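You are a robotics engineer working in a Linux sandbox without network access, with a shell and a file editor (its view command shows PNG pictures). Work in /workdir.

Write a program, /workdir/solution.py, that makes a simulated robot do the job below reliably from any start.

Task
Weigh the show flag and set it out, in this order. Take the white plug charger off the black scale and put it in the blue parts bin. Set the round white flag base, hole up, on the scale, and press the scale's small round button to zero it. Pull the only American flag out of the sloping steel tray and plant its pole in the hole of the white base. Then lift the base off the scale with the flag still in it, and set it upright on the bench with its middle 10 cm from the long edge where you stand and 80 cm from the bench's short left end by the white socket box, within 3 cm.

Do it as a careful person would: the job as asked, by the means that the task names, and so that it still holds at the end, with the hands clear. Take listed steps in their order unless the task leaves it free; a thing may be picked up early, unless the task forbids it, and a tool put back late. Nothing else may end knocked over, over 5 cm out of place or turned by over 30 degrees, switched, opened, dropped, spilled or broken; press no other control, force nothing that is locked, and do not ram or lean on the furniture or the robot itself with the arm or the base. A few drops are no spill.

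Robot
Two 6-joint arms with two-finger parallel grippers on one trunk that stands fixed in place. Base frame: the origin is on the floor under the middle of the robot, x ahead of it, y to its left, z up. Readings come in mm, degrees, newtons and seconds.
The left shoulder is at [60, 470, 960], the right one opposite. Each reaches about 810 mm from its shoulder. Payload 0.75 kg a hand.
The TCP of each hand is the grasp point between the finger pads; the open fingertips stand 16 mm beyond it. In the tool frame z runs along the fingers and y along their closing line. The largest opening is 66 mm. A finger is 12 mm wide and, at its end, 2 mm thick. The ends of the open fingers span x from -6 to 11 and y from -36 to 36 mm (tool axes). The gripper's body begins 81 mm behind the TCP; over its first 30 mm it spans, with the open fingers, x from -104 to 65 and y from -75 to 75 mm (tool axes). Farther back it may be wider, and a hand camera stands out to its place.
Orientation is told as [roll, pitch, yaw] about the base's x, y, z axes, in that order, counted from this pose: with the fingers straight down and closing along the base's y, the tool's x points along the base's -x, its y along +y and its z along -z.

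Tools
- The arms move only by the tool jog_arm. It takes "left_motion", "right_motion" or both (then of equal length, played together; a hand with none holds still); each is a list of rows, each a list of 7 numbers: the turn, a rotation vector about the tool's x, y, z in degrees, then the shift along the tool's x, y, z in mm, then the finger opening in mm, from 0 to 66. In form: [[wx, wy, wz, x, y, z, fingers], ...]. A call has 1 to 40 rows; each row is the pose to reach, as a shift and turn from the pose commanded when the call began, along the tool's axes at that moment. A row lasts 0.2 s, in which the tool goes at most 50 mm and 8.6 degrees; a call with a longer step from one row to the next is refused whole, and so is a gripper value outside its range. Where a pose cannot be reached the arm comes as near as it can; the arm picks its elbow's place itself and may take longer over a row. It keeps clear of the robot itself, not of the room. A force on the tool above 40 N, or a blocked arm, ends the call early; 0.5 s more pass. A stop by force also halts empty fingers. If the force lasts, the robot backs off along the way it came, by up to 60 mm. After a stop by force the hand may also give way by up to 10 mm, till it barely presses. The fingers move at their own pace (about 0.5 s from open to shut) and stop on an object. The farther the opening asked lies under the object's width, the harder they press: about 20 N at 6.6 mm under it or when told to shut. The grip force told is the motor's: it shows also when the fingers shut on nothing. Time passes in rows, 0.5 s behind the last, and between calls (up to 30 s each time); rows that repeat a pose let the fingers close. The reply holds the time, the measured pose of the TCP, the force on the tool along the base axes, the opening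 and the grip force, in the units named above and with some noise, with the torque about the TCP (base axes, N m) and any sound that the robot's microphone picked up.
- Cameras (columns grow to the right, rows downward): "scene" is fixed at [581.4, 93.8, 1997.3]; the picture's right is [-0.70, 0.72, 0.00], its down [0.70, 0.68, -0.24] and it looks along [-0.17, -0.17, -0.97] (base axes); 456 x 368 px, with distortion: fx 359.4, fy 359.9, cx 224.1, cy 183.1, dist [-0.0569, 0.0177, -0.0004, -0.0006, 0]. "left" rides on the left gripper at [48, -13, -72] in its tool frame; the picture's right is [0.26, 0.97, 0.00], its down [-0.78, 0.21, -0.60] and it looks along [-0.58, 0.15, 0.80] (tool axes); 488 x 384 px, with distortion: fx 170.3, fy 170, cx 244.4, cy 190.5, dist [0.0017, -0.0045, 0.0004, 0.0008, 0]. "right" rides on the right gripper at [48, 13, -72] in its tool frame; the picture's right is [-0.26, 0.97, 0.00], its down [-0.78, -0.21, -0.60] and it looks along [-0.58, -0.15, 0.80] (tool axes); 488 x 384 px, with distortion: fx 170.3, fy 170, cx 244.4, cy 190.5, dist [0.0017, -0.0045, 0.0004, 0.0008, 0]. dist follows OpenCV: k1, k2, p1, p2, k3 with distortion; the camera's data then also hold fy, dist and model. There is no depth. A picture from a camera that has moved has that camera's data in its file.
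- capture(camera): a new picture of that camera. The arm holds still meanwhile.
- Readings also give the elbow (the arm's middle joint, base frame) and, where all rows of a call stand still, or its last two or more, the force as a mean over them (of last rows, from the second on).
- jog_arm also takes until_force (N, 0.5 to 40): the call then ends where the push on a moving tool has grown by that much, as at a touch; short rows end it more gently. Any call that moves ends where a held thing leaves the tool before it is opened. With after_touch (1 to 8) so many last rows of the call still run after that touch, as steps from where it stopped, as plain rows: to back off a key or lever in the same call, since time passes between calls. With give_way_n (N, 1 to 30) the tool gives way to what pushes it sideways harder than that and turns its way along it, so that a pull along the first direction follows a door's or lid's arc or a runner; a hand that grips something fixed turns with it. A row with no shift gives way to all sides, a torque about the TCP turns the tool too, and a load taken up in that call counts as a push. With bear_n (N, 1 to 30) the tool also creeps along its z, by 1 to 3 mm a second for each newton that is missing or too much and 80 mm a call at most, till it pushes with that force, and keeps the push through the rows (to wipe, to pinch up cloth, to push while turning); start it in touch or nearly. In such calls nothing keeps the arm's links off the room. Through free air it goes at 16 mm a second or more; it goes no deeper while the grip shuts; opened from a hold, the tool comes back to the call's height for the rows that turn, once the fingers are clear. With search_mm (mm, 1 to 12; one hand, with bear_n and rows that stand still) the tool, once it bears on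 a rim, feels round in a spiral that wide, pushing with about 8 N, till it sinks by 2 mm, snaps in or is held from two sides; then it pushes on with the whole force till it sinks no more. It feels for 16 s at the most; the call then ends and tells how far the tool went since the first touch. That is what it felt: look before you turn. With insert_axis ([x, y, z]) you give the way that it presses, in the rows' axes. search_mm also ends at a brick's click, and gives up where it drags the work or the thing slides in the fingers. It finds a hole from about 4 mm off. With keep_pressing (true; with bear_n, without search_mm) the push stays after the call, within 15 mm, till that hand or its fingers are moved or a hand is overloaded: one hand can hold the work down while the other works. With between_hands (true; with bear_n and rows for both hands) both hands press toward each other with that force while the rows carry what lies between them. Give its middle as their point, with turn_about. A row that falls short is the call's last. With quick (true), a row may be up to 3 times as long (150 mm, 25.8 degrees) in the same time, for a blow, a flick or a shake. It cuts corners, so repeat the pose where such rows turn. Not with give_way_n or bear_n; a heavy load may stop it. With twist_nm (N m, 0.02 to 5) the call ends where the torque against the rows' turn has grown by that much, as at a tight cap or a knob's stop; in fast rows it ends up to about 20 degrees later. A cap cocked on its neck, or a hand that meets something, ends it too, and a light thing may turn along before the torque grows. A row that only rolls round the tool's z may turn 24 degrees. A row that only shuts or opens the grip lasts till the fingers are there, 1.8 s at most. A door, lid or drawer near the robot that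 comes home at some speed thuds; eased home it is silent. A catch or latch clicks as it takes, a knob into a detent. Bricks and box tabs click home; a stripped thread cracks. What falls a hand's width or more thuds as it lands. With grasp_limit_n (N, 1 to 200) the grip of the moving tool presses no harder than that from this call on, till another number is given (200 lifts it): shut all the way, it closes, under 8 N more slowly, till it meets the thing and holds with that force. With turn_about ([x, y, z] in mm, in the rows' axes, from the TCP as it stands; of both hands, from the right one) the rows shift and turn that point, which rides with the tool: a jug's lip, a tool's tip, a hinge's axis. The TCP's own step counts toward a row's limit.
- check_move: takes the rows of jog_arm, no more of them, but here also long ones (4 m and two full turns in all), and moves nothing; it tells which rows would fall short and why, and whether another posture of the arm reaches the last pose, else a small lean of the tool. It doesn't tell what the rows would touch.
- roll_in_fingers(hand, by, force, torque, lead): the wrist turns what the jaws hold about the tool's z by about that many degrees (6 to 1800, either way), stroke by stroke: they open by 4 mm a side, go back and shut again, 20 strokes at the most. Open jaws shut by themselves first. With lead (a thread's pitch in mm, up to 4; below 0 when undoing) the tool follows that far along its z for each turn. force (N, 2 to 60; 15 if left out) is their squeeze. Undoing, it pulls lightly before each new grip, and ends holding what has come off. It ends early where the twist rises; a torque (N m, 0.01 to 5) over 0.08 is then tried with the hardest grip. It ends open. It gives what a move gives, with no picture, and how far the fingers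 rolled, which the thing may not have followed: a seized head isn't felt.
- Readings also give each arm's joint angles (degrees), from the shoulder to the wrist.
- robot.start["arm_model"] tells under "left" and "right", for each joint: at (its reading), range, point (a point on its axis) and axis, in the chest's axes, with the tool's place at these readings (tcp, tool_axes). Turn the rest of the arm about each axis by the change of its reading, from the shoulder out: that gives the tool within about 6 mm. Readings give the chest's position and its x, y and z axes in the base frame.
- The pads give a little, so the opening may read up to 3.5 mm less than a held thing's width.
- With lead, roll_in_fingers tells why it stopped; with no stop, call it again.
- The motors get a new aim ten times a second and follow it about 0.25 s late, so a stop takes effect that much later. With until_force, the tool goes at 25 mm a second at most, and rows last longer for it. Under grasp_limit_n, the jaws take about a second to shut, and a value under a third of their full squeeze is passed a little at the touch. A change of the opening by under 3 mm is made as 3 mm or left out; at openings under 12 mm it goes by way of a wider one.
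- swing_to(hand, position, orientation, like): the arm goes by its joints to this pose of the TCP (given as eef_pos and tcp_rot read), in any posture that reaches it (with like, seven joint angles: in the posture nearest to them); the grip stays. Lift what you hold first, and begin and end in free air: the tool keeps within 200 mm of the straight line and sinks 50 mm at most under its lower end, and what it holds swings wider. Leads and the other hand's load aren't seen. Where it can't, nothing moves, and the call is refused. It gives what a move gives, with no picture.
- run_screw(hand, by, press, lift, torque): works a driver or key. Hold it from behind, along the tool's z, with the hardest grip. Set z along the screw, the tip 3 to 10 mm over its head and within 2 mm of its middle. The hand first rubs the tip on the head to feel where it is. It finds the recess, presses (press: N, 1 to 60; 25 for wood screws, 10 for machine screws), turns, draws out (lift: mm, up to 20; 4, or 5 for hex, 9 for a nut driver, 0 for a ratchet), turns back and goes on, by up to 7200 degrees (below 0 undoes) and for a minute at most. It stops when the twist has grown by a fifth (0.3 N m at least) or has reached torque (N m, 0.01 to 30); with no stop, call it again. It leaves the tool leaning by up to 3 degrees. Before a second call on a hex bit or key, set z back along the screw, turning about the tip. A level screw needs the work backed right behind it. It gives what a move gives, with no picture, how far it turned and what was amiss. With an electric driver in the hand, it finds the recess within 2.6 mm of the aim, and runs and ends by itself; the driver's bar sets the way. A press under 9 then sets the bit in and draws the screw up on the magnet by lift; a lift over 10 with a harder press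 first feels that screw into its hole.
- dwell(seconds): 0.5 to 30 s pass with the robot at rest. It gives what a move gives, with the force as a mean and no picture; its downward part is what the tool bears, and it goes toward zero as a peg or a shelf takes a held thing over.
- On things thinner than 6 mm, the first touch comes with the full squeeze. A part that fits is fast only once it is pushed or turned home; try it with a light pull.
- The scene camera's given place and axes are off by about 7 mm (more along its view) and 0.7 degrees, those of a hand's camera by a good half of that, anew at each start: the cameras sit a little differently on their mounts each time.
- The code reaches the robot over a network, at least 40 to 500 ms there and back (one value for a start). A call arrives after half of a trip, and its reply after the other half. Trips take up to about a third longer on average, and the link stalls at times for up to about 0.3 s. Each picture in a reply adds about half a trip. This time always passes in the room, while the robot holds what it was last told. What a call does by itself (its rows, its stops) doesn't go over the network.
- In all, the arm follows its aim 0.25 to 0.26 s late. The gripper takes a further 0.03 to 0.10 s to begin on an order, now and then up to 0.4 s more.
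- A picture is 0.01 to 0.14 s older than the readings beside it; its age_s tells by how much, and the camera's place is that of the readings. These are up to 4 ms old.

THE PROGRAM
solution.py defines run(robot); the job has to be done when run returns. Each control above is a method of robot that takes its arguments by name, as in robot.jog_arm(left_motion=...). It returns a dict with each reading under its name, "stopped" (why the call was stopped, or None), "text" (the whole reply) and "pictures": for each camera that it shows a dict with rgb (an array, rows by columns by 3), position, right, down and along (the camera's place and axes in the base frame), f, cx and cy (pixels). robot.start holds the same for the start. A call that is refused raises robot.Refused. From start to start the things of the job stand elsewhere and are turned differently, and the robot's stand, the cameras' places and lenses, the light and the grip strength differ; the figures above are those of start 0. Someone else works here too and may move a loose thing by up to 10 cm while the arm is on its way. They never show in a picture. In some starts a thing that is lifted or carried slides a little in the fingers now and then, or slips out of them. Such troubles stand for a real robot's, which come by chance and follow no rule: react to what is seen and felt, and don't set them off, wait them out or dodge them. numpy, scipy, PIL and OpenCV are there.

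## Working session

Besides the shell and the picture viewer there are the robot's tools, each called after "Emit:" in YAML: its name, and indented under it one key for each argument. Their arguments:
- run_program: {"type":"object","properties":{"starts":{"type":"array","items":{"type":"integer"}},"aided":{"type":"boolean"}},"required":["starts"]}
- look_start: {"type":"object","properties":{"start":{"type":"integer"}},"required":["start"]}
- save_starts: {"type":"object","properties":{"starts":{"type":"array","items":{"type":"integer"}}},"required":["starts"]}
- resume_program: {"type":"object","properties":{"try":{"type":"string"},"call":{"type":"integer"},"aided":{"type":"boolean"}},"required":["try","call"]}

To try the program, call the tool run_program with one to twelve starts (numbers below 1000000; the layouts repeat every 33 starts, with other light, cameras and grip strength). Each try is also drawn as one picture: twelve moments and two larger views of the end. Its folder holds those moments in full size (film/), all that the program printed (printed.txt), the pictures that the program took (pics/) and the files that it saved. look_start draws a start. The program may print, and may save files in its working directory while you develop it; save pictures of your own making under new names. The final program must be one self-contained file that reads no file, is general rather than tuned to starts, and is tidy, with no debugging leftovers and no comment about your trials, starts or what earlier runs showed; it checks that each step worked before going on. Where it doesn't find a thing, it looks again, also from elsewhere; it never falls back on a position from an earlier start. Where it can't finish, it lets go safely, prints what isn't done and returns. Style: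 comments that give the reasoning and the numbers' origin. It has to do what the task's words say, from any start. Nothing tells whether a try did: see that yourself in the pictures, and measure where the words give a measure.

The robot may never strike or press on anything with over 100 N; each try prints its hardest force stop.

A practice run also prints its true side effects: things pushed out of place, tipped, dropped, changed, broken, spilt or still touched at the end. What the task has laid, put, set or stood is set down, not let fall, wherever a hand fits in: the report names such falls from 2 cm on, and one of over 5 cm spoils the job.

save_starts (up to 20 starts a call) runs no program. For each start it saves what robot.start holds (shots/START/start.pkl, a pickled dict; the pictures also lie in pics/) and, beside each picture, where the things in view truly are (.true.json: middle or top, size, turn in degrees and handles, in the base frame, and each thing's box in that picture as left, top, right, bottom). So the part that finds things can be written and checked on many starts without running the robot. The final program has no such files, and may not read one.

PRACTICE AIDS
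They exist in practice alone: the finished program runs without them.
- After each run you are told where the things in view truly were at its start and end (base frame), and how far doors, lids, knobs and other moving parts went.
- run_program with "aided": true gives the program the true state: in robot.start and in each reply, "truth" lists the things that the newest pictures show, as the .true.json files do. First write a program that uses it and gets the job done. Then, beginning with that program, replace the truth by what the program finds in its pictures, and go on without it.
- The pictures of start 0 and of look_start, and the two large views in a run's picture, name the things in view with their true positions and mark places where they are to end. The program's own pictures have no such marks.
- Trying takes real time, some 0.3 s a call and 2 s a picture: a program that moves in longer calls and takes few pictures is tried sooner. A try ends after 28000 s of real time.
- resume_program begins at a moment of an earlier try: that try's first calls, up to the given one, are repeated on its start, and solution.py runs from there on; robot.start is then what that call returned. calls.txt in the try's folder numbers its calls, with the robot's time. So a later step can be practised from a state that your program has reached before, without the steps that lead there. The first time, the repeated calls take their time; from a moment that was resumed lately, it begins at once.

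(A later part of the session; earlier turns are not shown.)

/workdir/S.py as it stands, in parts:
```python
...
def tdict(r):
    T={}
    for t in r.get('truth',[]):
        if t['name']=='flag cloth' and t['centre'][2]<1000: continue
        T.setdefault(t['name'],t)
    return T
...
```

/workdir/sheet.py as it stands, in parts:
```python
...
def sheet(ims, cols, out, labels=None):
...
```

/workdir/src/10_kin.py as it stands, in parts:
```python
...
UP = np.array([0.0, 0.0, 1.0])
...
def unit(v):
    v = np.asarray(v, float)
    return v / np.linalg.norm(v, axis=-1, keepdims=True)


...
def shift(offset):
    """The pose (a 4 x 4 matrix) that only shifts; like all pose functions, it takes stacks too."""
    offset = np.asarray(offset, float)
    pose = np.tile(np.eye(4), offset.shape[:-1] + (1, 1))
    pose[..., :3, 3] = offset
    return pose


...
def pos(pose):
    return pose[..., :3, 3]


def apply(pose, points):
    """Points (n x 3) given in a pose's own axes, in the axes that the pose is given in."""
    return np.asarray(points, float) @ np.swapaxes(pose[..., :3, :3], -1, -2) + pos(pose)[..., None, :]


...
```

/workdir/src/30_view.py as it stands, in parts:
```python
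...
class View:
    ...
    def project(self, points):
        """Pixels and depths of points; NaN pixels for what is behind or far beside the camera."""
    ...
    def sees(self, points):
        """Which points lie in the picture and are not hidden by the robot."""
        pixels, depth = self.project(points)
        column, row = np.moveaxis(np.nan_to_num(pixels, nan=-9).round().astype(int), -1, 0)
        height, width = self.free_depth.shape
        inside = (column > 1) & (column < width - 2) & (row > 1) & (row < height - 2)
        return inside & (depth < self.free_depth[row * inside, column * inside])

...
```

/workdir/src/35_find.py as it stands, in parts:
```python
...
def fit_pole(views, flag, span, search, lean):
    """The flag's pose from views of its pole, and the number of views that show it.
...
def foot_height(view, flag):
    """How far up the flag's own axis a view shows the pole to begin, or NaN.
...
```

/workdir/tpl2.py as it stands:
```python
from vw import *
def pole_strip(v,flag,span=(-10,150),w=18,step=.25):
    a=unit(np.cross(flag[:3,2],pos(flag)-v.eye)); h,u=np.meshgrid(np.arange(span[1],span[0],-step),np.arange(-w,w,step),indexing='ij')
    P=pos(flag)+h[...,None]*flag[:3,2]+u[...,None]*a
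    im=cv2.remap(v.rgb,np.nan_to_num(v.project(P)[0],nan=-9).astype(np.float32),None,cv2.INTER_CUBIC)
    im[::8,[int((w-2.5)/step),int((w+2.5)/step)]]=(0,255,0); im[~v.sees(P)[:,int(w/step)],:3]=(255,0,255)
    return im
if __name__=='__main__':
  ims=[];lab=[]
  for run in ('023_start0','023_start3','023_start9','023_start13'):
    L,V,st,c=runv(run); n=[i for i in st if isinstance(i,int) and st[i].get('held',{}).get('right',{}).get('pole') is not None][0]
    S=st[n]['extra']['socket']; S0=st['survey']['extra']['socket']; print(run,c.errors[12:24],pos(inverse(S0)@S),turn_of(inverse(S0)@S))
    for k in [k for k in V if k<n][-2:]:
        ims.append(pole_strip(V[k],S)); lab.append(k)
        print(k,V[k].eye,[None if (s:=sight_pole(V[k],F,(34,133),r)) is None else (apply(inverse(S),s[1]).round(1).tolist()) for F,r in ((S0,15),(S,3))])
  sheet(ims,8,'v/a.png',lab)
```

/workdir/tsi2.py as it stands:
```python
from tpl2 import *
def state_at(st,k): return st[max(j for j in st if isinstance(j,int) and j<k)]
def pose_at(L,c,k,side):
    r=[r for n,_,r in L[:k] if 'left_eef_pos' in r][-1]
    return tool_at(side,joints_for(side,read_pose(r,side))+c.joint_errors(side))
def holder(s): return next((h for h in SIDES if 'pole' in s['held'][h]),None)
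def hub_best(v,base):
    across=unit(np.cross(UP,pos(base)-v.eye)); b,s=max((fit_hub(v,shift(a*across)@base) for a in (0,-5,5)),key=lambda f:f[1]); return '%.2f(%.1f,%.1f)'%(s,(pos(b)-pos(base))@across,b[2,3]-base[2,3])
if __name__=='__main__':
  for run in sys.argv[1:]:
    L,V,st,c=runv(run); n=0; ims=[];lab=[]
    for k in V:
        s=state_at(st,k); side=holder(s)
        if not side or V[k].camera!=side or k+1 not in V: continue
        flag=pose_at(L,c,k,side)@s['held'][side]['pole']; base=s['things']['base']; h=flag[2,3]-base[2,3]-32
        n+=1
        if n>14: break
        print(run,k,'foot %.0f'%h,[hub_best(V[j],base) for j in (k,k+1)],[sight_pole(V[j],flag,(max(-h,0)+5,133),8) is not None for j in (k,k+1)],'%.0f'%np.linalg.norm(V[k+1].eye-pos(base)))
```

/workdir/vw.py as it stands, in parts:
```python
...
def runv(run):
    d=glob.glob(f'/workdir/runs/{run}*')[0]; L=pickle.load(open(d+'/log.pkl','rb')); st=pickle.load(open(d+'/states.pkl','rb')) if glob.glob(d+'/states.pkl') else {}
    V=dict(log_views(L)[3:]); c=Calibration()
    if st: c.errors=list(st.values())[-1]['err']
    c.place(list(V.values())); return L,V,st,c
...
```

View /workdir/v/a.png

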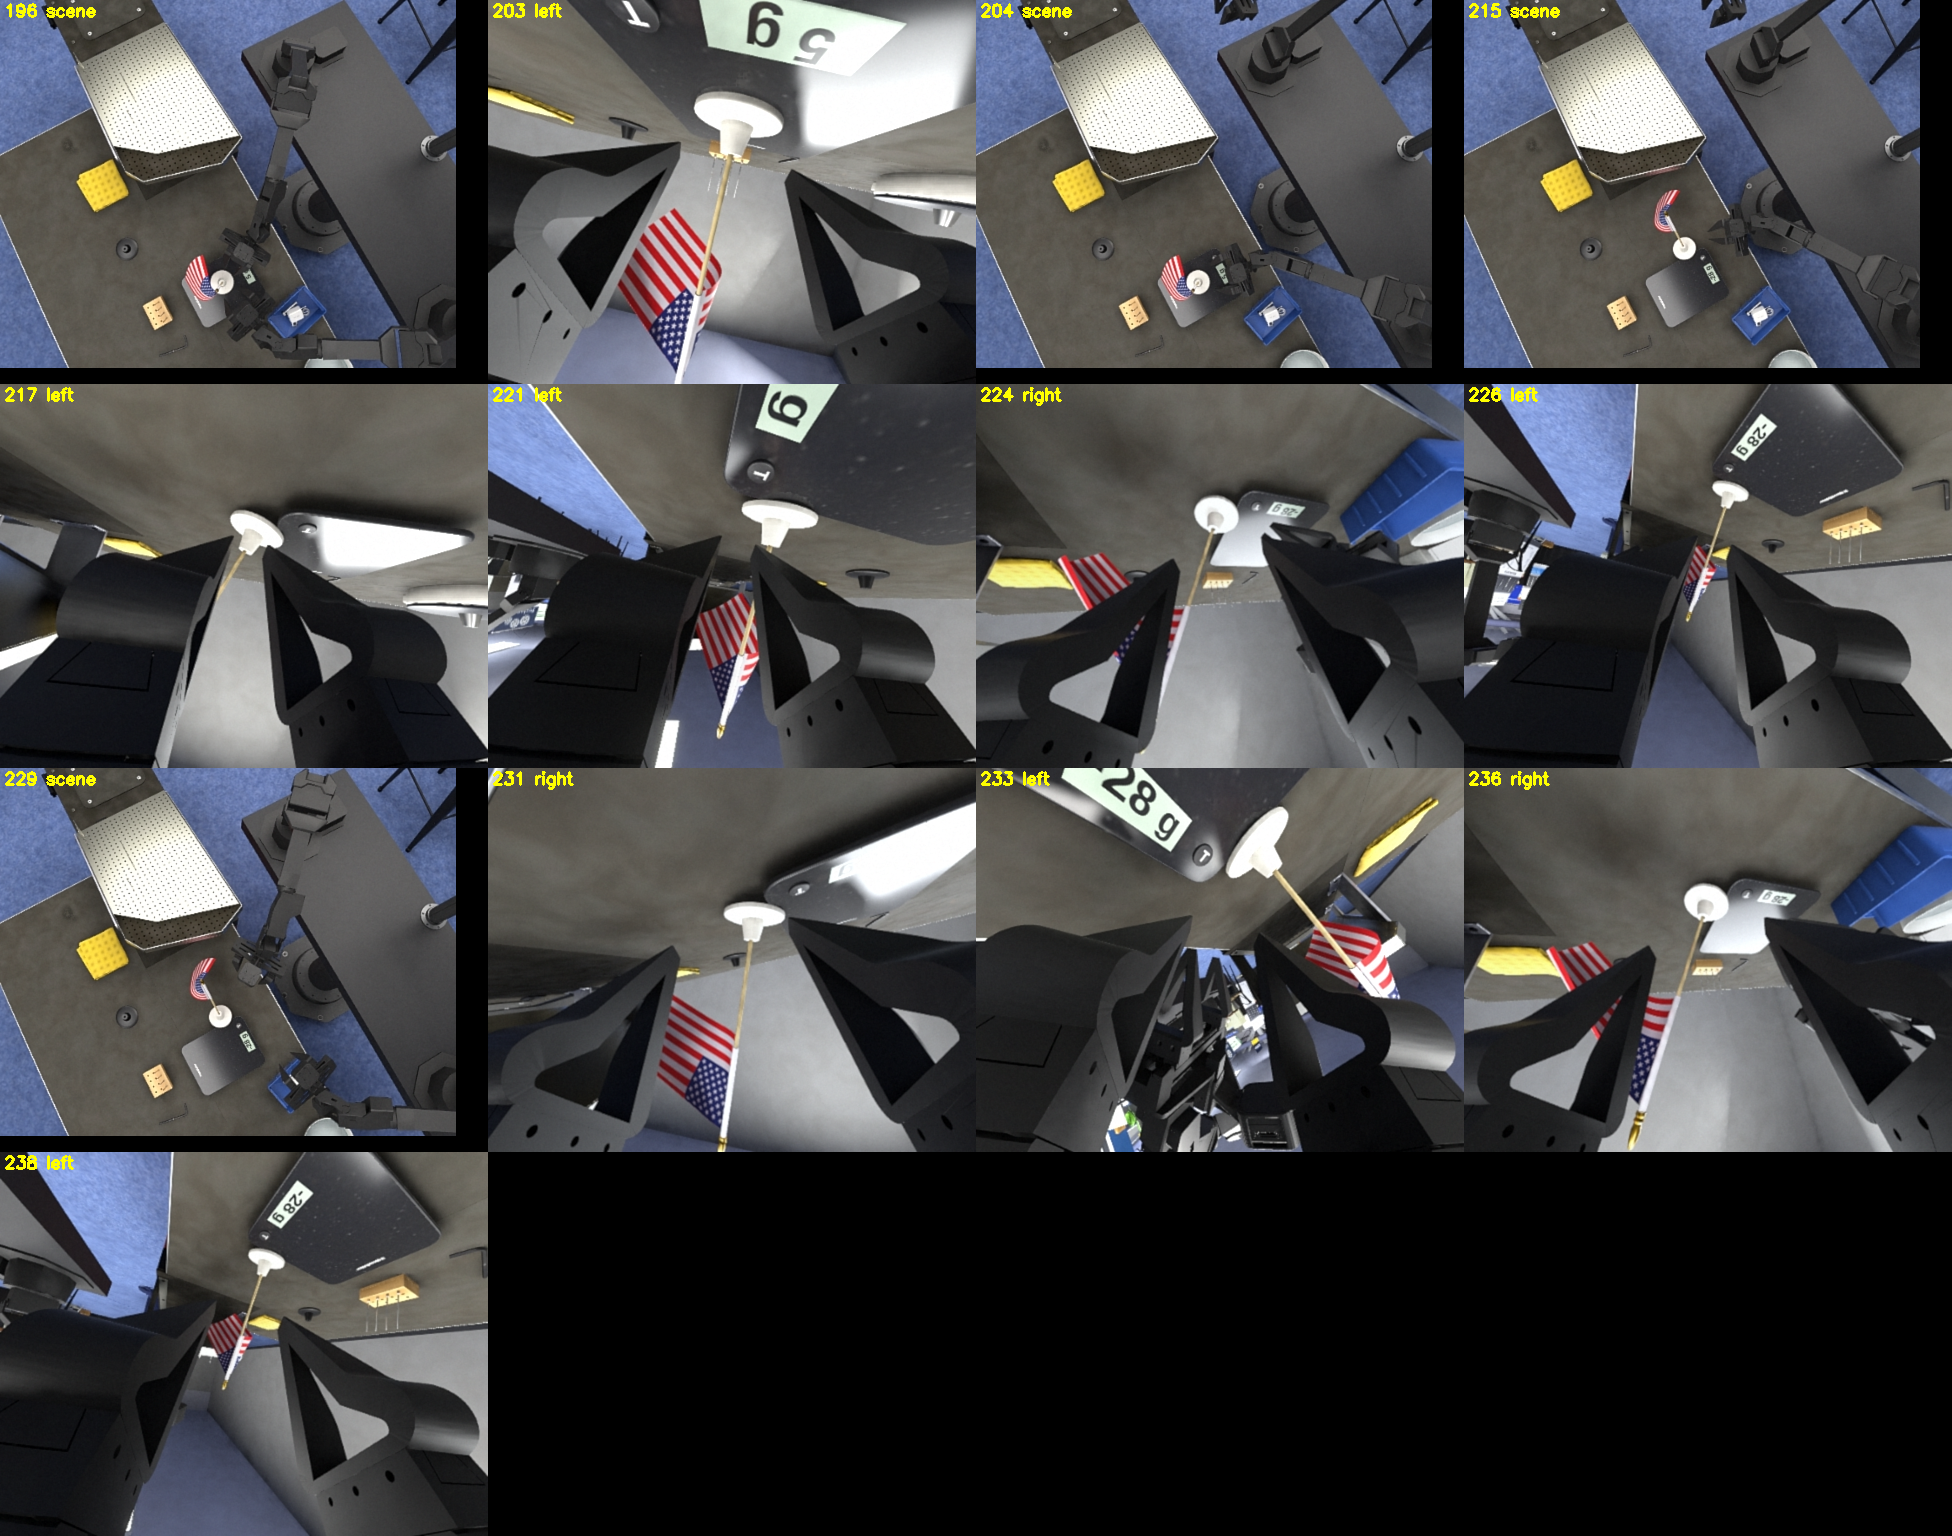

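```bash
cd /workdir && export OMP_NUM_THREADS=1 && cat > tslip.py <<'E'
from tsi2 import *
import glob,os
for d in sorted(glob.glob('runs/*/')):
    if not os.path.exists(d+'log.pkl'): continue
    p=open(d+'printed.txt').read()
    if 'left the tool' not in p: print(os.path.basename(d[:-1]),'-', 'done' if 'job is done' in p else ''); continue
    run=os.path.basename(d[:-1])
    L,V,st,c=runv(run)
    for k,(n,a,r) in enumerate(L):
        if r.get('stopped') and 'left the tool' in r['stopped']:
            side='left' if 'left_motion' in a else 'right'
            s=st.get(k-1); P=pose_at(L,c,k+1,side)
            nxt=next((tdict(L[j][2]) for j in range(k,len(L)) if L[j][0]=='capture'),{})
            print(run,k,side,r['stopped'][:18],len(a[side+'_motion']),{h:(P@p)[:3,3].round().tolist() for h,p in (s['held'][side].items() if s else []) if h!='cloth'}, {x[:8]:nxt[x]['centre'] for x in ('flag desk stand','plug charger','small american flag') if x in nxt})
E
python tslip.py 2>&1 | tail -50
```

```text
006_start1 - 
007_start1 - 
008_start0 - 
008_start2 - 
009_start2 - 
010_start0 - 
010_start11 - 
010_start2 - 
010_start20 - 
010_start23 - 
010_start9 - 
011_start1 - 
012_start1 - 
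013_start1 - 
014_start1 - 
015_start1 - 
016_start1 - 
017_start1 - 
018_start1 - 
019_start0 165 left stopped in row 9 ( 9 {} {'flag des': [607.0, 192.0, 824.0], 'plug cha': [487.0, 389.0, 815.0], 'small am': [539.0, -280.0, 1082.0]}
019_start2 - 
019_start3 - 
019_start9 - 
020_start0 - 
021_start9 - 
022_start9 - 
023_start0 97 left stopped in row 12  15 {'base': [576.0, 177.0, 841.0]} {'flag des': [573.0, 131.0, 824.0], 'plug cha': [491.0, 391.0, 816.0], 'small am': [539.0, -280.0, 1082.0]}
023_start13 102 right stopped in row 4 ( 7 {'base': [564.0, -358.0, 807.0]} {'flag des': [573.0, -354.0, 806.0], 'plug cha': [380.0, -22.0, 817.0], 'small am': [490.0, -730.0, 1082.0]}
023_start13 119 right stopped in row 5 ( 7 {'base': [566.0, -355.0, 808.0]} {'flag des': [579.0, -354.0, 806.0], 'plug cha': [380.0, -22.0, 817.0], 'small am': [490.0, -730.0, 1082.0]}
023_start3 - 
023_start9 - 
024_start0 97 left stopped in row 13  13 {'base': [592.0, 202.0, 838.0]} {'flag des': [580.0, 172.0, 824.0], 'plug cha': [490.0, 386.0, 815.0], 'small am': [539.0, -280.0, 1082.0]}
024_start13 90 right stopped in row 5 ( 7 {'base': [563.0, -357.0, 807.0]} {'flag des': [574.0, -355.0, 806.0], 'plug cha': [381.0, -23.0, 817.0], 'small am': [490.0, -730.0, 1082.0]}
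024_start3 - 
024_start9 - 
025_start13 - 
026_start10 - done
026_start11 154 right stopped in row 5 ( 7 {'base': [444.0, -402.0, 812.0]} {'flag des': [460.0, -395.0, 806.0], 'plug cha': [391.0, -73.0, 816.0], 'small am': [490.0, -730.0, 1082.0]}
026_start13 - done
026_start16 99 right stopped in row 14  14 {'base': [392.0, -48.0, 815.0]} {'flag des': [401.0, -48.0, 806.0], 'plug cha': [528.0, 278.0, 812.0], 'small am': [539.0, -380.0, 1082.0]}
026_start18 - done
026_start3 - done
027_start1 - done
027_start17 210 left stopped in row 10  15 {'base': [518.0, -71.0, 823.0], 'pole': [518.0, -71.0, 830.0]} {'flag des': [559.0, -62.0, 816.0], 'plug cha': [445.0, 228.0, 812.0], 'small am': [559.0, -108.0, 939.0]}
027_start2 - done
027_start20 - done
027_start23 - done
027_start26 - done
027_start27 - done
027_start28 - done
```

```bash
cd /workdir && cat src/10_kin.py; cat tsi2.py tsi.py S.py
```

```text
import itertools
from dataclasses import dataclass, replace

import cv2
import numpy as np
from scipy.ndimage import maximum_filter
from scipy.optimize import least_squares
from scipy.spatial.distance import cdist
from scipy.spatial.transform import Rotation

# Lengths are in mm and angles in degrees, in the robot's base frame unless a comment says otherwise.
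SIDES = ("left", "right")
OTHER = {"left": "right", "right": "left"}
UP = np.array([0.0, 0.0, 1.0])


class Setback(Exception):
    """Something did not go as planned: a move was stopped, a thing slipped, or it is not where it was."""


# ---------------------------------------------------------------------------------------------
# Poses and the arms' kinematics
# ---------------------------------------------------------------------------------------------

# Link lengths, joint senses and ranges as robot.start["arm_model"] gives them.
SHOULDER = {"left": np.array([60.0, 470.0, 960.0]), "right": np.array([60.0, -470.0, 960.0])}
SENSE = {"left": np.array([-1, 1, 1, -1, 1, -1.0]), "right": np.ones(6)}
UPPER_ARM, FOREARM, HAND = np.array([59.55, 0.0, 300.0]), 300.0, 199.8
# The ranges used for planning keep 6 degrees off the joints' ends, and keep the elbow and the wrist
# bent: stretched out, either one is singular and the arm no longer follows a straight line.
JOINT_LOW = np.array([-110, -95, 36, -168, 14, -168.0])
JOINT_HIGH = np.array([110, 64, 165, 168, 120, 168.0])
# About how far the hand's outer parts travel for one degree of each joint, in mm.
JOINT_LEVER = np.array([10, 10, 7, 3, 3.5, 2.0])


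def unit(v):
    v = np.asarray(v, float)
    return v / np.linalg.norm(v, axis=-1, keepdims=True)


def wrap(degrees, period=360):
    return (degrees + period / 2) % period - period / 2


def bearing(v):
    """The direction of a vector on the floor plan, from x toward y."""
    return np.degrees(np.arctan2(v[..., 1], v[..., 0]))


def shift(offset):
    """The pose (a 4 x 4 matrix) that only shifts; like all pose functions, it takes stacks too."""
    offset = np.asarray(offset, float)
    pose = np.tile(np.eye(4), offset.shape[:-1] + (1, 1))
    pose[..., :3, 3] = offset
    return pose


def turn(axis, degrees):
    """The pose that only turns, about the axis "x", "y" or "z"."""
    angle = np.radians(degrees)
    i, j = {"x": (1, 2), "y": (2, 0), "z": (0, 1)}[axis]
    pose = np.tile(np.eye(4), np.shape(angle) + (1, 1))
    pose[..., i, i] = pose[..., j, j] = np.cos(angle)
    pose[..., j, i], pose[..., i, j] = np.sin(angle), -np.sin(angle)
    return pose


def swivel(rotation_vector):
    """The pose that only turns, by a rotation vector in degrees."""
    rotation_vector = np.asarray(rotation_vector, float)
    pose = np.tile(np.eye(4), rotation_vector.shape[:-1] + (1, 1))
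    pose[..., :3, :3] = Rotation.from_rotvec(rotation_vector, degrees=True).as_matrix()
    return pose


def turn_of(pose):
    """The rotation vector of a pose, in degrees."""
    return Rotation.from_matrix(pose[..., :3, :3]).as_rotvec(degrees=True)


def pos(pose):
    return pose[..., :3, 3]


def apply(pose, points):
    """Points (n x 3) given in a pose's own axes, in the axes that the pose is given in."""
    return np.asarray(points, float) @ np.swapaxes(pose[..., :3, :3], -1, -2) + pos(pose)[..., None, :]


def inverse(pose):
    return np.linalg.inv(pose)


def aim(azimuth, tilt, roll=0.0):
    """A tool whose fingers lean by tilt from straight down toward azimuth.

    With no roll the fingers close along a level line and the hand's camera is on the underside.
    """
    return turn("z", azimuth) @ turn("y", 180.0 - np.asarray(tilt)) @ turn("z", roll)


def backed(pose, distance):
    """A tool pose drawn back along its fingers."""
    return pose @ shift([0, 0, -distance])


def raised(pose, height):
    return shift(height * UP) @ pose


def blend(first, last, shares):
    """Poses on the straight way from one pose to another."""
    shares = np.asarray(shares, float)[:, None]
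    poses = first @ swivel(shares * turn_of(inverse(first) @ last))
    poses[:, :3, 3] = pos(first) + shares * (pos(last) - pos(first))
    return poses


def links(side, joints):
    """The elbow's place, the wrist's place and the tool's pose at these joint angles."""
    q = np.moveaxis(np.asarray(joints, float), -1, 0)
    elbow = shift(SHOULDER[side]) @ turn("z", q[0]) @ turn("y", q[1]) @ shift(UPPER_ARM)
    wrist = elbow @ turn("y", q[2]) @ shift(FOREARM * UP)
    tool = wrist @ turn("z", q[3]) @ turn("y", q[4]) @ turn("z", q[5]) @ shift(HAND * UP)
    return pos(elbow), pos(wrist), tool


def tool_at(side, joints):
    return links(side, joints)[2]


def joints_for(side, pose):
    """The joint angles for a tool pose, elbow up and wrist bent forward; NaN where out of reach."""
    wrist = pos(pose) - HAND * pose[..., :3, 2] - SHOULDER[side]
    upper, crank = np.linalg.norm(UPPER_ARM), np.degrees(np.arctan2(UPPER_ARM[0], UPPER_ARM[2]))
    span = np.linalg.norm(wrist, axis=-1)
    with np.errstate(invalid="ignore"):
        bend = np.degrees(np.arccos((span ** 2 - upper ** 2 - FOREARM ** 2) / (2 * upper * FOREARM)))
        rise = np.degrees(np.arccos((span ** 2 + upper ** 2 - FOREARM ** 2) / (2 * upper * span)))
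        waist, elbow = bearing(wrist), bend + crank
        shoulder = np.degrees(np.arccos(wrist[..., 2] / span)) - rise - crank
    hand = turn("y", -shoulder - elbow) @ turn("z", -waist) @ pose
    pitch = np.degrees(np.arccos(np.clip(hand[..., 2, 2], -1, 1)))
    roll = np.degrees(np.arctan2(hand[..., 2, 1], -hand[..., 2, 0]))
    return np.stack([waist, shoulder, elbow, bearing(hand[..., :3, 2]), pitch, roll], -1)


def wrist_reach(joints):
    """How far the wrist lies before the vertical through the shoulder."""
    shoulder, forearm = np.radians(joints[..., 1]), np.radians(joints[..., 1] + joints[..., 2])
    return UPPER_ARM[0] * np.cos(shoulder) + UPPER_ARM[2] * np.sin(shoulder) + FOREARM * np.sin(forearm)


def in_range(joints):
    return np.all((joints >= JOINT_LOW) & (joints <= JOINT_HIGH), axis=-1)


from tpl2 import *
def state_at(st,k): return st[max(j for j in st if isinstance(j,int) and j<k)]
def pose_at(L,c,k,side):
    r=[r for n,_,r in L[:k] if 'left_eef_pos' in r][-1]
    return tool_at(side,joints_for(side,read_pose(r,side))+c.joint_errors(side))
def holder(s): return next((h for h in SIDES if 'pole' in s['held'][h]),None)
def hub_best(v,base):
    across=unit(np.cross(UP,pos(base)-v.eye)); b,s=max((fit_hub(v,shift(a*across)@base) for a in (0,-5,5)),key=lambda f:f[1]); return '%.2f(%.1f,%.1f)'%(s,(pos(b)-pos(base))@across,b[2,3]-base[2,3])
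if __name__=='__main__':
  for run in sys.argv[1:]:
    L,V,st,c=runv(run); n=0; ims=[];lab=[]
    for k in V:
        s=state_at(st,k); side=holder(s)
        if not side or V[k].camera!=side or k+1 not in V: continue
        flag=pose_at(L,c,k,side)@s['held'][side]['pole']; base=s['things']['base']; h=flag[2,3]-base[2,3]-32
        n+=1
        if n>14: break
        print(run,k,'foot %.0f'%h,[hub_best(V[j],base) for j in (k,k+1)],[sight_pole(V[j],flag,(max(-h,0)+5,133),8) is not None for j in (k,k+1)],'%.0f'%np.linalg.norm(V[k+1].eye-pos(base)))
from th import *
from tsi2 import state_at,pose_at,holder,hub_best
def sight_sheet(run,ks,out='v/a.png'):
    L,V,st,c=runv(run); ims=[];lab=[]
    for k0 in ks:
      s=st[min(j for j in st if isinstance(j,int) and j>=k0+1)]; side=holder(s)
      flag=pose_at(L,c,k0,side)@s['held'][side]['pole']; base=s['things']['base']
      for k in (k0,k0+1):
        v=V[k]; im,px=side_view(v,base,38,(-15,85),.25); print(k,hub_best(v,base),end=' ')
        a=unit(np.cross(UP,pos(base)-v.eye))
        for sg in (-1,1):
            for p in px(apply(flag,np.arange(0,140,6)[:,None]*UP)+sg*2.5*a): cv2.circle(im,p.round().astype(int).tolist(),1,(0,255,0),-1)
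        b=max((fit_hub(v,shift(d*a)@base) for d in (0,-5,5)),key=lambda f:f[1])[0]
        for part in (slab(71,71,35.5,0,6),np.vstack([slab(26,26,13,7),slab(19,19,9.5,32)]),slab(6,6,3,32)):
            for p in px(silhouette(apply(b,part),v.eye,24)[0]): cv2.circle(im,p.round().astype(int).tolist(),1,(255,0,0),-1)
        ims.append(im); lab.append(k)
    sheet(ims,4,out,lab)
if __name__=='__main__': sight_sheet(sys.argv[1],[int(a) for a in sys.argv[2:]])
"""dev: load the source parts into one namespace"""
import glob
for _f in sorted(glob.glob('/workdir/src/[0-9]*.py')):
    exec(compile(open(_f).read(),_f,'exec'))
import common as C, pickle, time
from sheet import sheet
np.set_printoptions(precision=2,suppress=True,linewidth=200)
def true_things(T):
    """poses of the things from a truth dict name->entry"""
    o={}
    if 'demo bench' in T:
        b=T['demo bench']['top']; o['bench']=shift([b[0]-375,b[1]+685,790.])
    if 'kitchen scale pan' in T:
        t=T['kitchen scale pan']; o['scale']=shift([*t['top'][:2],790])@turn('z',t['yaw']+90)@shift([-18,0,0])
    if 'plug charger' in T:
        t=T['plug charger']; o['charger']=shift(np.array(t['centre'])-[0,0,12])@turn('z',t['yaw'])@shift([-8.5,0,0])
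    if 'flag desk stand' in T:
        t=T['flag desk stand']; o['base']=shift(np.array(t['centre'])-[0,0,16])
    if 'parts bin' in T:
        t=T['parts bin']; o['bin']=shift([*t['centre'][:2],790])@turn('z',t['yaw']+90)
    return o
def layout(s):
    o=true_things(C.truth(s)); o['flag']=o['bench']@TRAY@shift([0,0,-SOCKET_DEPTH])@turn('z',-155); return o
def log_views(L):
    """(index, View) of all pictures in a log"""
    last=L[0][2]; V=[(0,View(c,p,last)) for c,p in last['pictures'].items()]
    for i,(nm,k,r) in enumerate(L[1:],1):
        if nm=='capture': V.append((i,View(k['camera'],r['pictures'][k['camera']],last)))
        elif 'left_eef_pos' in r: last=r
    return V
def tdict(r):
    T={}
    for t in r.get('truth',[]):
        if t['name']=='flag cloth' and t['centre'][2]<1000: continue
        T.setdefault(t['name'],t)
    return T
def show(views,grid,out,cols=4,k=1):
    ims=[]
    for v in views:
        c=v.look_up(grid); im=np.nan_to_num(np.exp(c)-8).clip(0,255); im=(255*(im/255)**.7).astype(np.uint8)[::-1,::-1]
        ims.append(np.ascontiguousarray(cv2.resize(im,None,fx=k,fy=k,interpolation=cv2.INTER_CUBIC)))
    sheet(ims,cols,out)
```

```bash
cd /workdir && export OMP_NUM_THREADS=1 && for s in 20 26 28 23 27; do echo "--- $s"; grep -E "sight base|deep|look_for|Setback" runs/027_start$s/printed.txt | cut -c1-200; done; cat tent.py
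```

```text
--- 20
   sight base [-1.63  0.25] foot [-0.58 -1.49] rise -1.0 hi 0.2 dist 198 cross -86  0.2 0.9/-0.0>0.2
   sight base [ 0.99 -1.1 ] foot [ 0.4  -0.21] rise 1.3 hi -0.1 dist 198 cross -84  1.1 -1.4/1.1>1.0
   sight base [0.05 0.38] foot [-0.52  0.28] rise -0.1 hi -0.2 dist 198 cross -84  0.7 -0.5/1.2>1.1
   sight base [0.22 0.36] foot [ 0.3  -0.46] rise 0.1 hi 0.1 dist 199 cross -84  0.7 -0.5/2.0>1.1
   sight base [-0.51  0.03] foot [-0.52 -0.34] rise 2.0 hi 0.2 dist 198 cross -86  0.8 0.2/3.5>3.2
   sight base [ 0.67 -1.26] foot [-0.05 -0.32] rise 2.3 hi -0.1 dist 197 cross -84  0.9 0.5/5.9>5.5
   sight base [-1.83  0.24] foot [-0.12  0.1 ] rise -0.8 hi -0.1 dist 196 cross -85  1.9 0.1/4.8>4.8
   sight base [-0.75 -0.36] foot [0.04 0.69] rise -4.5 hi 0.2 dist 196 cross -86  0.7 -1.0/0.2>0.1
   sight base [ 0.57 -0.89] foot [ 0.39 -0.35] rise 1.8 hi -0.0 dist 195 cross -86  -0.5 -1.9/2.6>2.2   look_for base
   sight base [ 0.64 -0.13] foot [-0.09  0.02] rise -1.1 hi -0.2 dist 200 cross -87  0.6 0.2/1.3>0.8
   sight base [-1.03  0.45] foot [-0.52 -0.25] rise 4.1 hi 0.1 dist 199 cross -88  0.2 -0.7/5.1>4.8
   sight base [-0.3  -0.48] foot [ 0.07 -0.52] rise 1.1 hi 0.1 dist 198 cross -87  0.9 -0.3/6.0>6.0
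   sight base [ 0.73 -0.88] foot [-0.41  0.67] rise -4.8 hi 0.4 dist 198 cross -86  0.3 -0.1/1.3>1.2
   sight base [ 0.94 -2.1 ] foot [ 0.43 -0.25] rise 1.9 hi -0.2 dist 197 cross -87  -0.0 -1.3/2.9>2.8
   sight base [-0.14  0.87] foot [ 0.48 -0.09] rise -2.4 hi 0.1 dist 198 cross -88  -0.7 -0.9/-3.4>-7.4  -0.4 -1.7/-12.8>-12.9  -0.2 -0.3/-15.0>-15.6  0.1 -1.8/-16.0>-16.7  0.8 -1.6/-18.1>-18.8
   deep 1 [array([-2.37, -0.37, 19.42]), array([-1.22, -0.19, 19.95])]
--- 26
   sight base [-1.01  1.13] foot [-2.01  1.07] rise 1.8 hi -0.4 dist 170 cross -82  0.6 -0.1/2.8>2.1
   sight base [-0.38 -0.23] foot [-0.21  0.08] rise -0.3 hi -0.8 dist 170 cross -78  0.7 -1.3/0.8>-0.1
   sight base [0.75 0.12] foot [ 0.23 -0.19] rise -0.2 hi -0.5 dist 171 cross -79  0.9 -0.1/0.4>-0.2
   sight base [-0.18  0.41] foot [ 0.08 -0.17] rise 0.0 hi -0.1 dist 171 cross -81  1.8 -0.6/-0.5>-0.6
   sight base [-1.03  0.36] foot [-0.43 -0.34] rise 0.6 hi -0.7 dist 170 cross -80  1.6 0.8/0.3>0.2
   sight base [0.03 0.27] foot [0.4  0.09] rise -0.1 hi -0.1 dist 170 cross -79  0.0 1.1/4.4>4.2
   sight base [-0.03 -0.01] foot [0.02 0.02] rise -0.3 hi -0.3 dist 170 cross -79  0.3 0.7/0.3>-0.0
   sight base [ 0.35 -0.55] foot [-0.08  0.45] rise 0.3 hi -0.4 dist 170 cross -78  1.0 0.5/1.1>0.1
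   sight base [-0.13 -0.14] foot [-0.06 -0.75] rise 0.3 hi -0.5 dist 170 cross -78  1.1 0.6/7.7>7.4   look_for base
   sight base [1.92 1.92] foot [-0.24  0.33] rise -0.1 hi -0.6 dist 174 cross -78  1.6 -0.9/0.2>0.1
   sight base [-0.71 -0.12] foot [0.16 0.39] rise -0.1 hi -0.0 dist 173 cross -77  0.6 -0.9/0.0>0.3
   sight base [ 1.17 -0.1 ] foot [ 0.65 -0.48] rise -0.1 hi 0.0 dist 174 cross -77  0.5 -1.4/0.2>-0.1
   sight base [1.17 0.59] foot [-0.39  0.01] rise 0.1 hi -0.2 dist 175 cross -75  1.0 0.2/-0.0>-0.1
   sight base [ 0.14 -1.21] foot [-0.35 -0.55] rise -0.2 hi 0.1 dist 174 cross -76  -1.1 1.2/-0.1>-0.3
   sight base [ 2.51 -1.58] foot [0.16 0.12] rise 0.7 hi -0.3 dist 175 cross -75  0.9 0.3/0.4>0.4
   sight base [-0.06 -0.43] foot [0.72 0.25] rise -0.4 hi -0.2 dist 175 cross -74  0.7 -1.0/0.2>0.2
   sight base [0.17 0.16] foot [-0.09 -0.09] rise -0.3 hi -0.3 dist 175 cross -75  0.7 -0.7/2.2>1.3
   sight base [-0.06  0.07] foot [-0.61  0.09] rise 0.1 hi -0.2 dist 175 cross -74  0.5 -1.0/-0.1>-0.1   look_for base
   sight base [1.61 1.53] foot [ 0.12 -0.6 ] rise 0.0 hi -0.1 dist 175 cross -91  1.1 0.8/0.0>-0.0
   sight base [ 0.12 -0.67] foot [0.6 0.4] rise -0.1 hi 0.0 dist 174 cross -89  0.1 1.3/0.2>-0.1
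   sight base [ 0.05 -0.01] foot [-0.1  -0.37] rise 0.7 hi -0.3 dist 174 cross -90  1.0 0.3/1.0>0.6
   sight base [-0.16 -0.33] foot [0.17 0.08] rise -0.9 hi -0.1 dist 174 cross -89  -0.0 0.5/-0.5>-0.4
   sight base [ 0.56 -0.47] foot [-0.02 -0.06] rise 0.6 hi -0.2 dist 174 cross -89  0.2 -0.4/-3.0>-5.3  0.6 -1.6/-20.6>-23.0
   deep 2 [array([-2.47,  7.36, 24.2 ]), array([-1.84,  8.06, 23.45])]
   sight base [-0.15  1.76] foot [ 0.13 -0.14] rise -0.6 hi 0.1 dist 175 cross -89  -1.1 -0.6/-4.1>-7.8  0.4 -0.9/-20.8>-23.8
   deep 2 [array([-2.82, 11.52, 25.11]), array([-2.73, 12.47, 24.47])]
   sight base [-1.64 -0.49] foot [ 0.29 -0.03] rise 0.1 hi -0.1 dist 174 cross -90  1.1 -0.5/-0.1>-0.3
   sight base [-0.1  -0.93] foot [-0.08 -0.41] rise 0.1 hi -0.6 dist 173 cross -90  0.1 -0.2/-4.1>-6.8  0.8 -1.5/-18.8>-22.6
   deep 1 [array([-0.68,  0.2 , 23.23]), array([-0.1 ,  0.17, 22.78])]
--- 28
   look_for base
Setback: the base has been moved.
   sight base [-1.08 -1.25] foot [-0.59 -1.35] rise 1.9 hi -0.9 dist 288 cross 90  0.1 -1.1/0.5>0.4
   sight base [0.91 0.64] foot [0.47 0.48] rise 0.4 hi -1.4 dist 289 cross 89  -0.3 -1.3/1.9>1.0
   sight base [0.1  0.56] foot [-0.66 -0.66] rise -0.6 hi -0.9 dist 288 cross 89  0.0 0.4/-3.3>-6.4  -0.1 -0.8/-16.7>-22.1
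   deep 1 [array([ 1.75,  1.64, 22.36]), array([ 0.89,  1.19, 23.38])]
--- 23
   sight base [0.51 0.36] foot [-3.   -0.02] rise 1.4 hi 0.7 dist 211 cross 79  -0.5 1.1/-4.5>-7.5  1.1 -0.2/-18.1>-24.5
   deep 2 [array([ 3.01, -5.02, 24.69]), array([ 2.66, -6.27, 25.33])]
   sight base [-2.08 -0.08] foot [ 0.39 -0.16] rise 0.4 hi 0.2 dist 210 cross 80  0.2 -1.2/-1.0>-5.3  1.1 -1.1/-18.0>-24.0
   deep 2 [array([-1.36, -1.26, 24.21]), array([-1.72, -1.83, 24.9 ])]
--- 27
   sight base [-1.39  0.85] foot [2.01 0.39] rise -1.2 hi -0.3 dist 159 cross 97  1.0 0.2/2.1>1.5
   sight base [0.13 0.6 ] foot [ 0.5  -0.56] rise -0.1 hi -0.3 dist 158 cross 96  -0.1 -0.1/7.5>6.6
   sight base [-0.05  0.13] foot [-0.4   0.11] rise -0.8 hi 0.4 dist 158 cross 96  -1.5 0.7/0.4>0.4
   sight base [ 0.48 -0.  ] foot [0.1  0.09] rise 0.5 hi 0.1 dist 158 cross 93  -0.0 1.5/12.0>12.3
   sight base [0.03 0.4 ] foot [-0.19  0.3 ] rise -0.5 hi 0.1 dist 157 cross 95  -1.8 -1.5/0.3>0.4
   sight base [0.99 1.49] foot [-0.36 -0.44] rise 0.6 hi -0.0 dist 157 cross 94  -1.5 0.2/1.0>0.9
   sight base [1.05 1.13] foot [0.15 0.31] rise -0.1 hi -0.3 dist 156 cross 94  0.0 0.3/8.2>8.8
   sight base [ 0.14 -0.38] foot [ 0.19 -0.39] rise -0.3 hi -0.1 dist 156 cross 95  -0.4 -2.0/0.2>0.5
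   sight base [0.35 1.2 ] foot [-0.3   0.11] rise -0.9 hi -0.5 dist 155 cross 95  -0.9 -2.1/2.8>2.1   look_for base
   sight base [-0.81  0.36] foot [0.19 0.37] rise 1.1 hi 0.0 dist 179 cross 81  -0.6 -1.1/8.0>7.2
   sight base [0.13 0.14] foot [-0.27  0.12] rise 0.0 hi 0.0 dist 179 cross 82  -0.6 0.3/-1.2>-5.4  -0.5 -0.3/-19.8>-23.3  0.6 1.4/-21.1>-23.5
   deep 2 [array([-0.1 , -1.96, 24.18]), array([ 0.41, -1.5 , 23.25])]
from tsi2 import *
def descents(run):
    L,V,st,c=runv(run); out=[]; cur=None
    for k in range(1,len(L)):
        if k not in st: continue
        s=st[k]; side=holder(s)
        if not side or 'base' not in s['things']: cur=None; continue
        if L[k][0]=='capture':
            if k-1 in V and V[k-1].camera==side and V[k].camera==OTHER[side]: cur=dict(k=k-1,side=side,pts=[],eyes=[V[k-1].eye-pos(s['things']['base']),V[k].eye-pos(s['things']['base'])]); out.append(cur)
            else: cur=None; continue
        if cur is None: continue
        flag=pose_at(L,c,k+1,side)@s['held'][side]['pole']; cur['pts'].append(pos(flag)-pos(s['things']['base'])-32*UP)
    return out
if __name__=='__main__':
  for run in sys.argv[1:]:
    for d in descents(run):
        p=np.array(d['pts'])
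        if p[0,2]<2: continue
        ok=p[:,2].min()<-5; j=np.flatnonzero(p[:,2]<0.3)
        if not len(j): continue
        j=j[0]
        print(run,d['k'],'IN ' if ok else '   ',' '.join('(%4.1f %4.1f|%4.1f)'%tuple(q) for q in p[max(j-2,0):j+2]),'  b %.0f %.0f'%tuple(bearing(np.array(d['eyes']))))
```

```bash
cd /workdir && export OMP_NUM_THREADS=1 && cat tft.py | head -30; python - <<'E'
from tsi2 import *
L,V,st,c=runv('027_start20')
ims=[];lab=[]
for k in V:
    s=state_at(st,k); side=holder(s)
    if not side or V[k].camera!=side or k+1 not in V or 'base' not in s['things']: continue
    flag=pose_at(L,c,k,side)@s['held'][side]['pole']; base=s['things']['base']; h=flag[2,3]-base[2,3]-32
    if not 5<h<25: continue
    v=V[k]; flag,n=fit_pole([v,V[k+1]],flag,(5,133),8,3)
    fh=foot_height(v,flag); fh2=foot_height(V[k+1],flag)
    p=v.project(pos(flag))[0]; x,y=p.astype(int)
    im=cv2.resize(v.rgb[y-30:y+30,x-30:x+30],None,fx=6,fy=6,interpolation=cv2.INTER_CUBIC)
    for hh,col in ((0,(0,255,0)),(fh,(255,0,0))):
        if np.isfinite(hh):
            q=(v.project(pos(flag@shift(hh*UP)))[0]-[x-30,y-30]+.5)*6; cv2.circle(im,q.astype(int).tolist(),3,col,-1)
    ims.append(im); lab.append('%d h%.1f %.1f %.1f'%(k,h,fh,fh2))
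print(lab)
sheet(ims[:15],5,'v/a.png',lab[:15])
E
```

```text
from tsi2 import *
ims=[];lab=[]
def cases(runs):
  for run in runs:
    L,V,st,c=runv(run); ref=None
    for k in V:
        if k-1 not in st and k-2 not in st: continue
        s=state_at(st,k); side=holder(s)
        if not side or V[k].camera!=side: continue
        if ref is None or ref[0]!=side: ref=side,st[min(j for j in st if isinstance(j,int) and holder(st[j])==side)]['held'][side]['pole']
        yield run,k,V[k],pose_at(L,c,k,side)@ref[1]
if __name__=='__main__':
  last=None;n=0
  for run,k,v,flag in cases(sys.argv[1:]):
    if run!=last: print('\n',run,end=' '); last=run; n=0
    f2,cnt=fit_pole([v],flag,(15,133),8,3); h=foot_height(v,f2); print('%d:%d/%.1f'%(k,cnt,h),end=' '); n+=1
    if n<7 and len(ims)<22:
        im=pole_strip(v,f2,(-40,40),9,.25)
        if np.isfinite(h): im[int((40-h)/.25),::2]=(255,0,0)
        ims.append(im); lab.append(k)
  sheet(ims,11,'v/a.png',lab)
['163 h12.6 -0.8 -1.0', '170 h5.1 1.2 1.1', '177 h5.1 -0.3 -0.9', '183 h5.8 0.2 -0.4', '189 h6.3 2.2 -0.5', '195 h6.4 2.2 -2.4', '201 h6.0 -0.9 -4.8', '207 h5.9 -4.4 -3.9', '223 h8.0 -1.3 -1.9', '230 h6.3 4.2 -0.5', '236 h5.2 1.2 -3.9', '242 h6.5 -4.4 -4.8', '248 h6.1 1.7 -0.4', '255 h5.7 -2.3 -2.4']
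```

View /workdir/v/a.png

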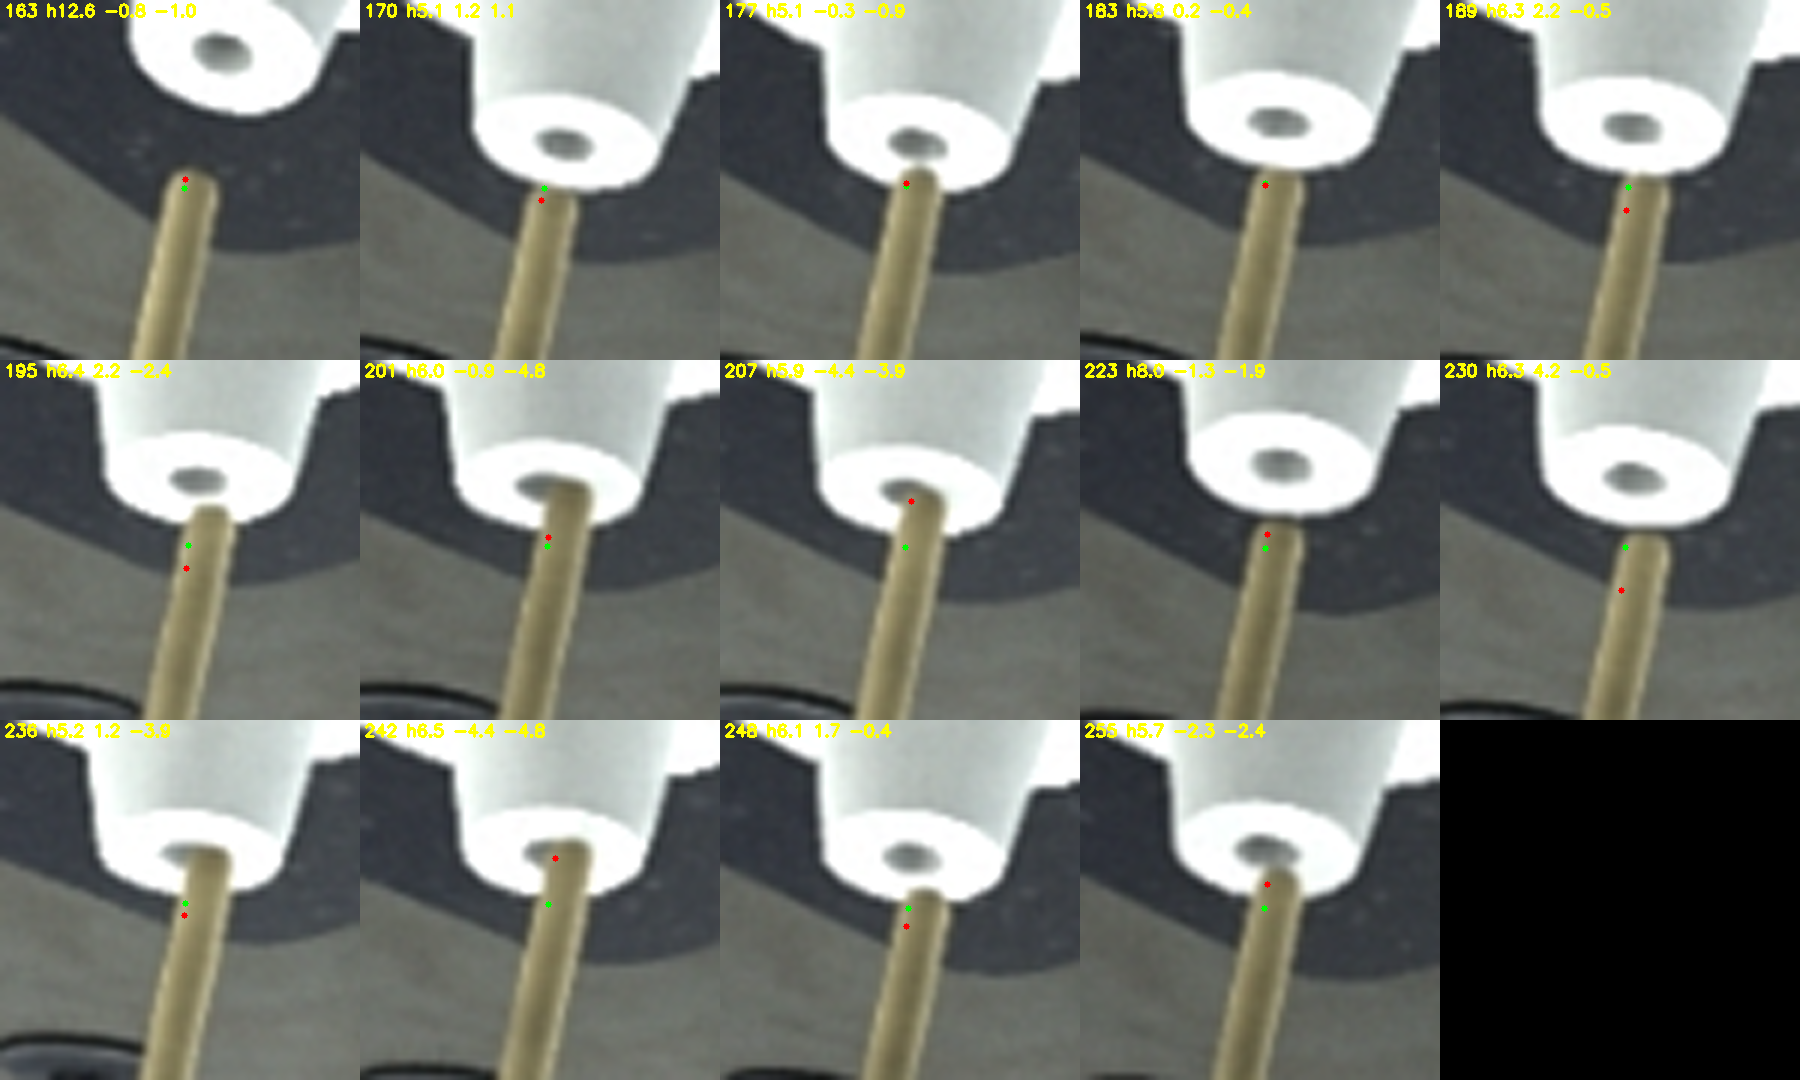

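```bash
cd /workdir && export OMP_NUM_THREADS=1 && grep -n "def pole_strip" -A8 t*.py | head -20; cat > tpf.py <<'E'
from tsi2 import *
def sightings(run,limit=99):
    L,V,st,c=runv(run); n=0
    for k in V:
        s=state_at(st,k); side=holder(s)
        if not side or V[k].camera!=side or k+1 not in V or 'base' not in s['things']: continue
        flag=pose_at(L,c,k,side)@s['held'][side]['pole']; base=s['things']['base']; h=flag[2,3]-base[2,3]-32
        if not 2<h<25: continue
        n+=1
        if n>limit: return
        yield k,V[k],V[k+1],flag,base
def strip(v,flag,z=(-12,70),w=9,step=.15):
    a=unit(np.cross(flag[:3,2],pos(flag)-v.eye))
    hs=np.arange(z[1],z[0],-step); xs=np.arange(-w,w+1e-6,step)
    P=apply(flag,hs[:,None]*UP)[:,None]+xs[None,:,None]*a
    im=cv2.remap(v.rgb,np.nan_to_num(v.project(P)[0]).astype(np.float32),None,cv2.INTER_CUBIC)
    hid=~v.sees(P); im[hid]=(im[hid]*.6+[0,0,80]).clip(0,255)
    for sg in (-1,1): im[::6,int(round((w+sg*2.3)/step))]=(255,0,0)
    return im
if __name__=='__main__':
    ims=[];lab=[]
    for run in sys.argv[1:]:
        for k,a,b,flag,base in list(sightings(run,3))[::2]:
            f,n=fit_pole([a,b],flag,(5,133),8,3)
            for v in (a,b): ims.append(strip(v,f)); lab.append('%s %d'%(run[9:],k))
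    sheet(ims,16,'v/a.png',lab)
E
python tpf.py 027_start20 027_start26 027_start27 027_start17 027_start23 027_start28 027_start1 027_start2
```

```text
tpl2.py:2:def pole_strip(v,flag,span=(-10,150),w=18,step=.25):
tpl2.py-3-    a=unit(np.cross(flag[:3,2],pos(flag)-v.eye)); h,u=np.meshgrid(np.arange(span[1],span[0],-step),np.arange(-w,w,step),indexing='ij')
tpl2.py-4-    P=pos(flag)+h[...,None]*flag[:3,2]+u[...,None]*a
tpl2.py-5-    im=cv2.remap(v.rgb,np.nan_to_num(v.project(P)[0],nan=-9).astype(np.float32),None,cv2.INTER_CUBIC)
tpl2.py-6-    im[::8,[int((w-2.5)/step),int((w+2.5)/step)]]=(0,255,0); im[~v.sees(P)[:,int(w/step)],:3]=(255,0,255)
tpl2.py-7-    return im
tpl2.py-8-if __name__=='__main__':
tpl2.py-9-  ims=[];lab=[]
tpl2.py-10-  for run in ('023_start0','023_start3','023_start9','023_start13'):
```

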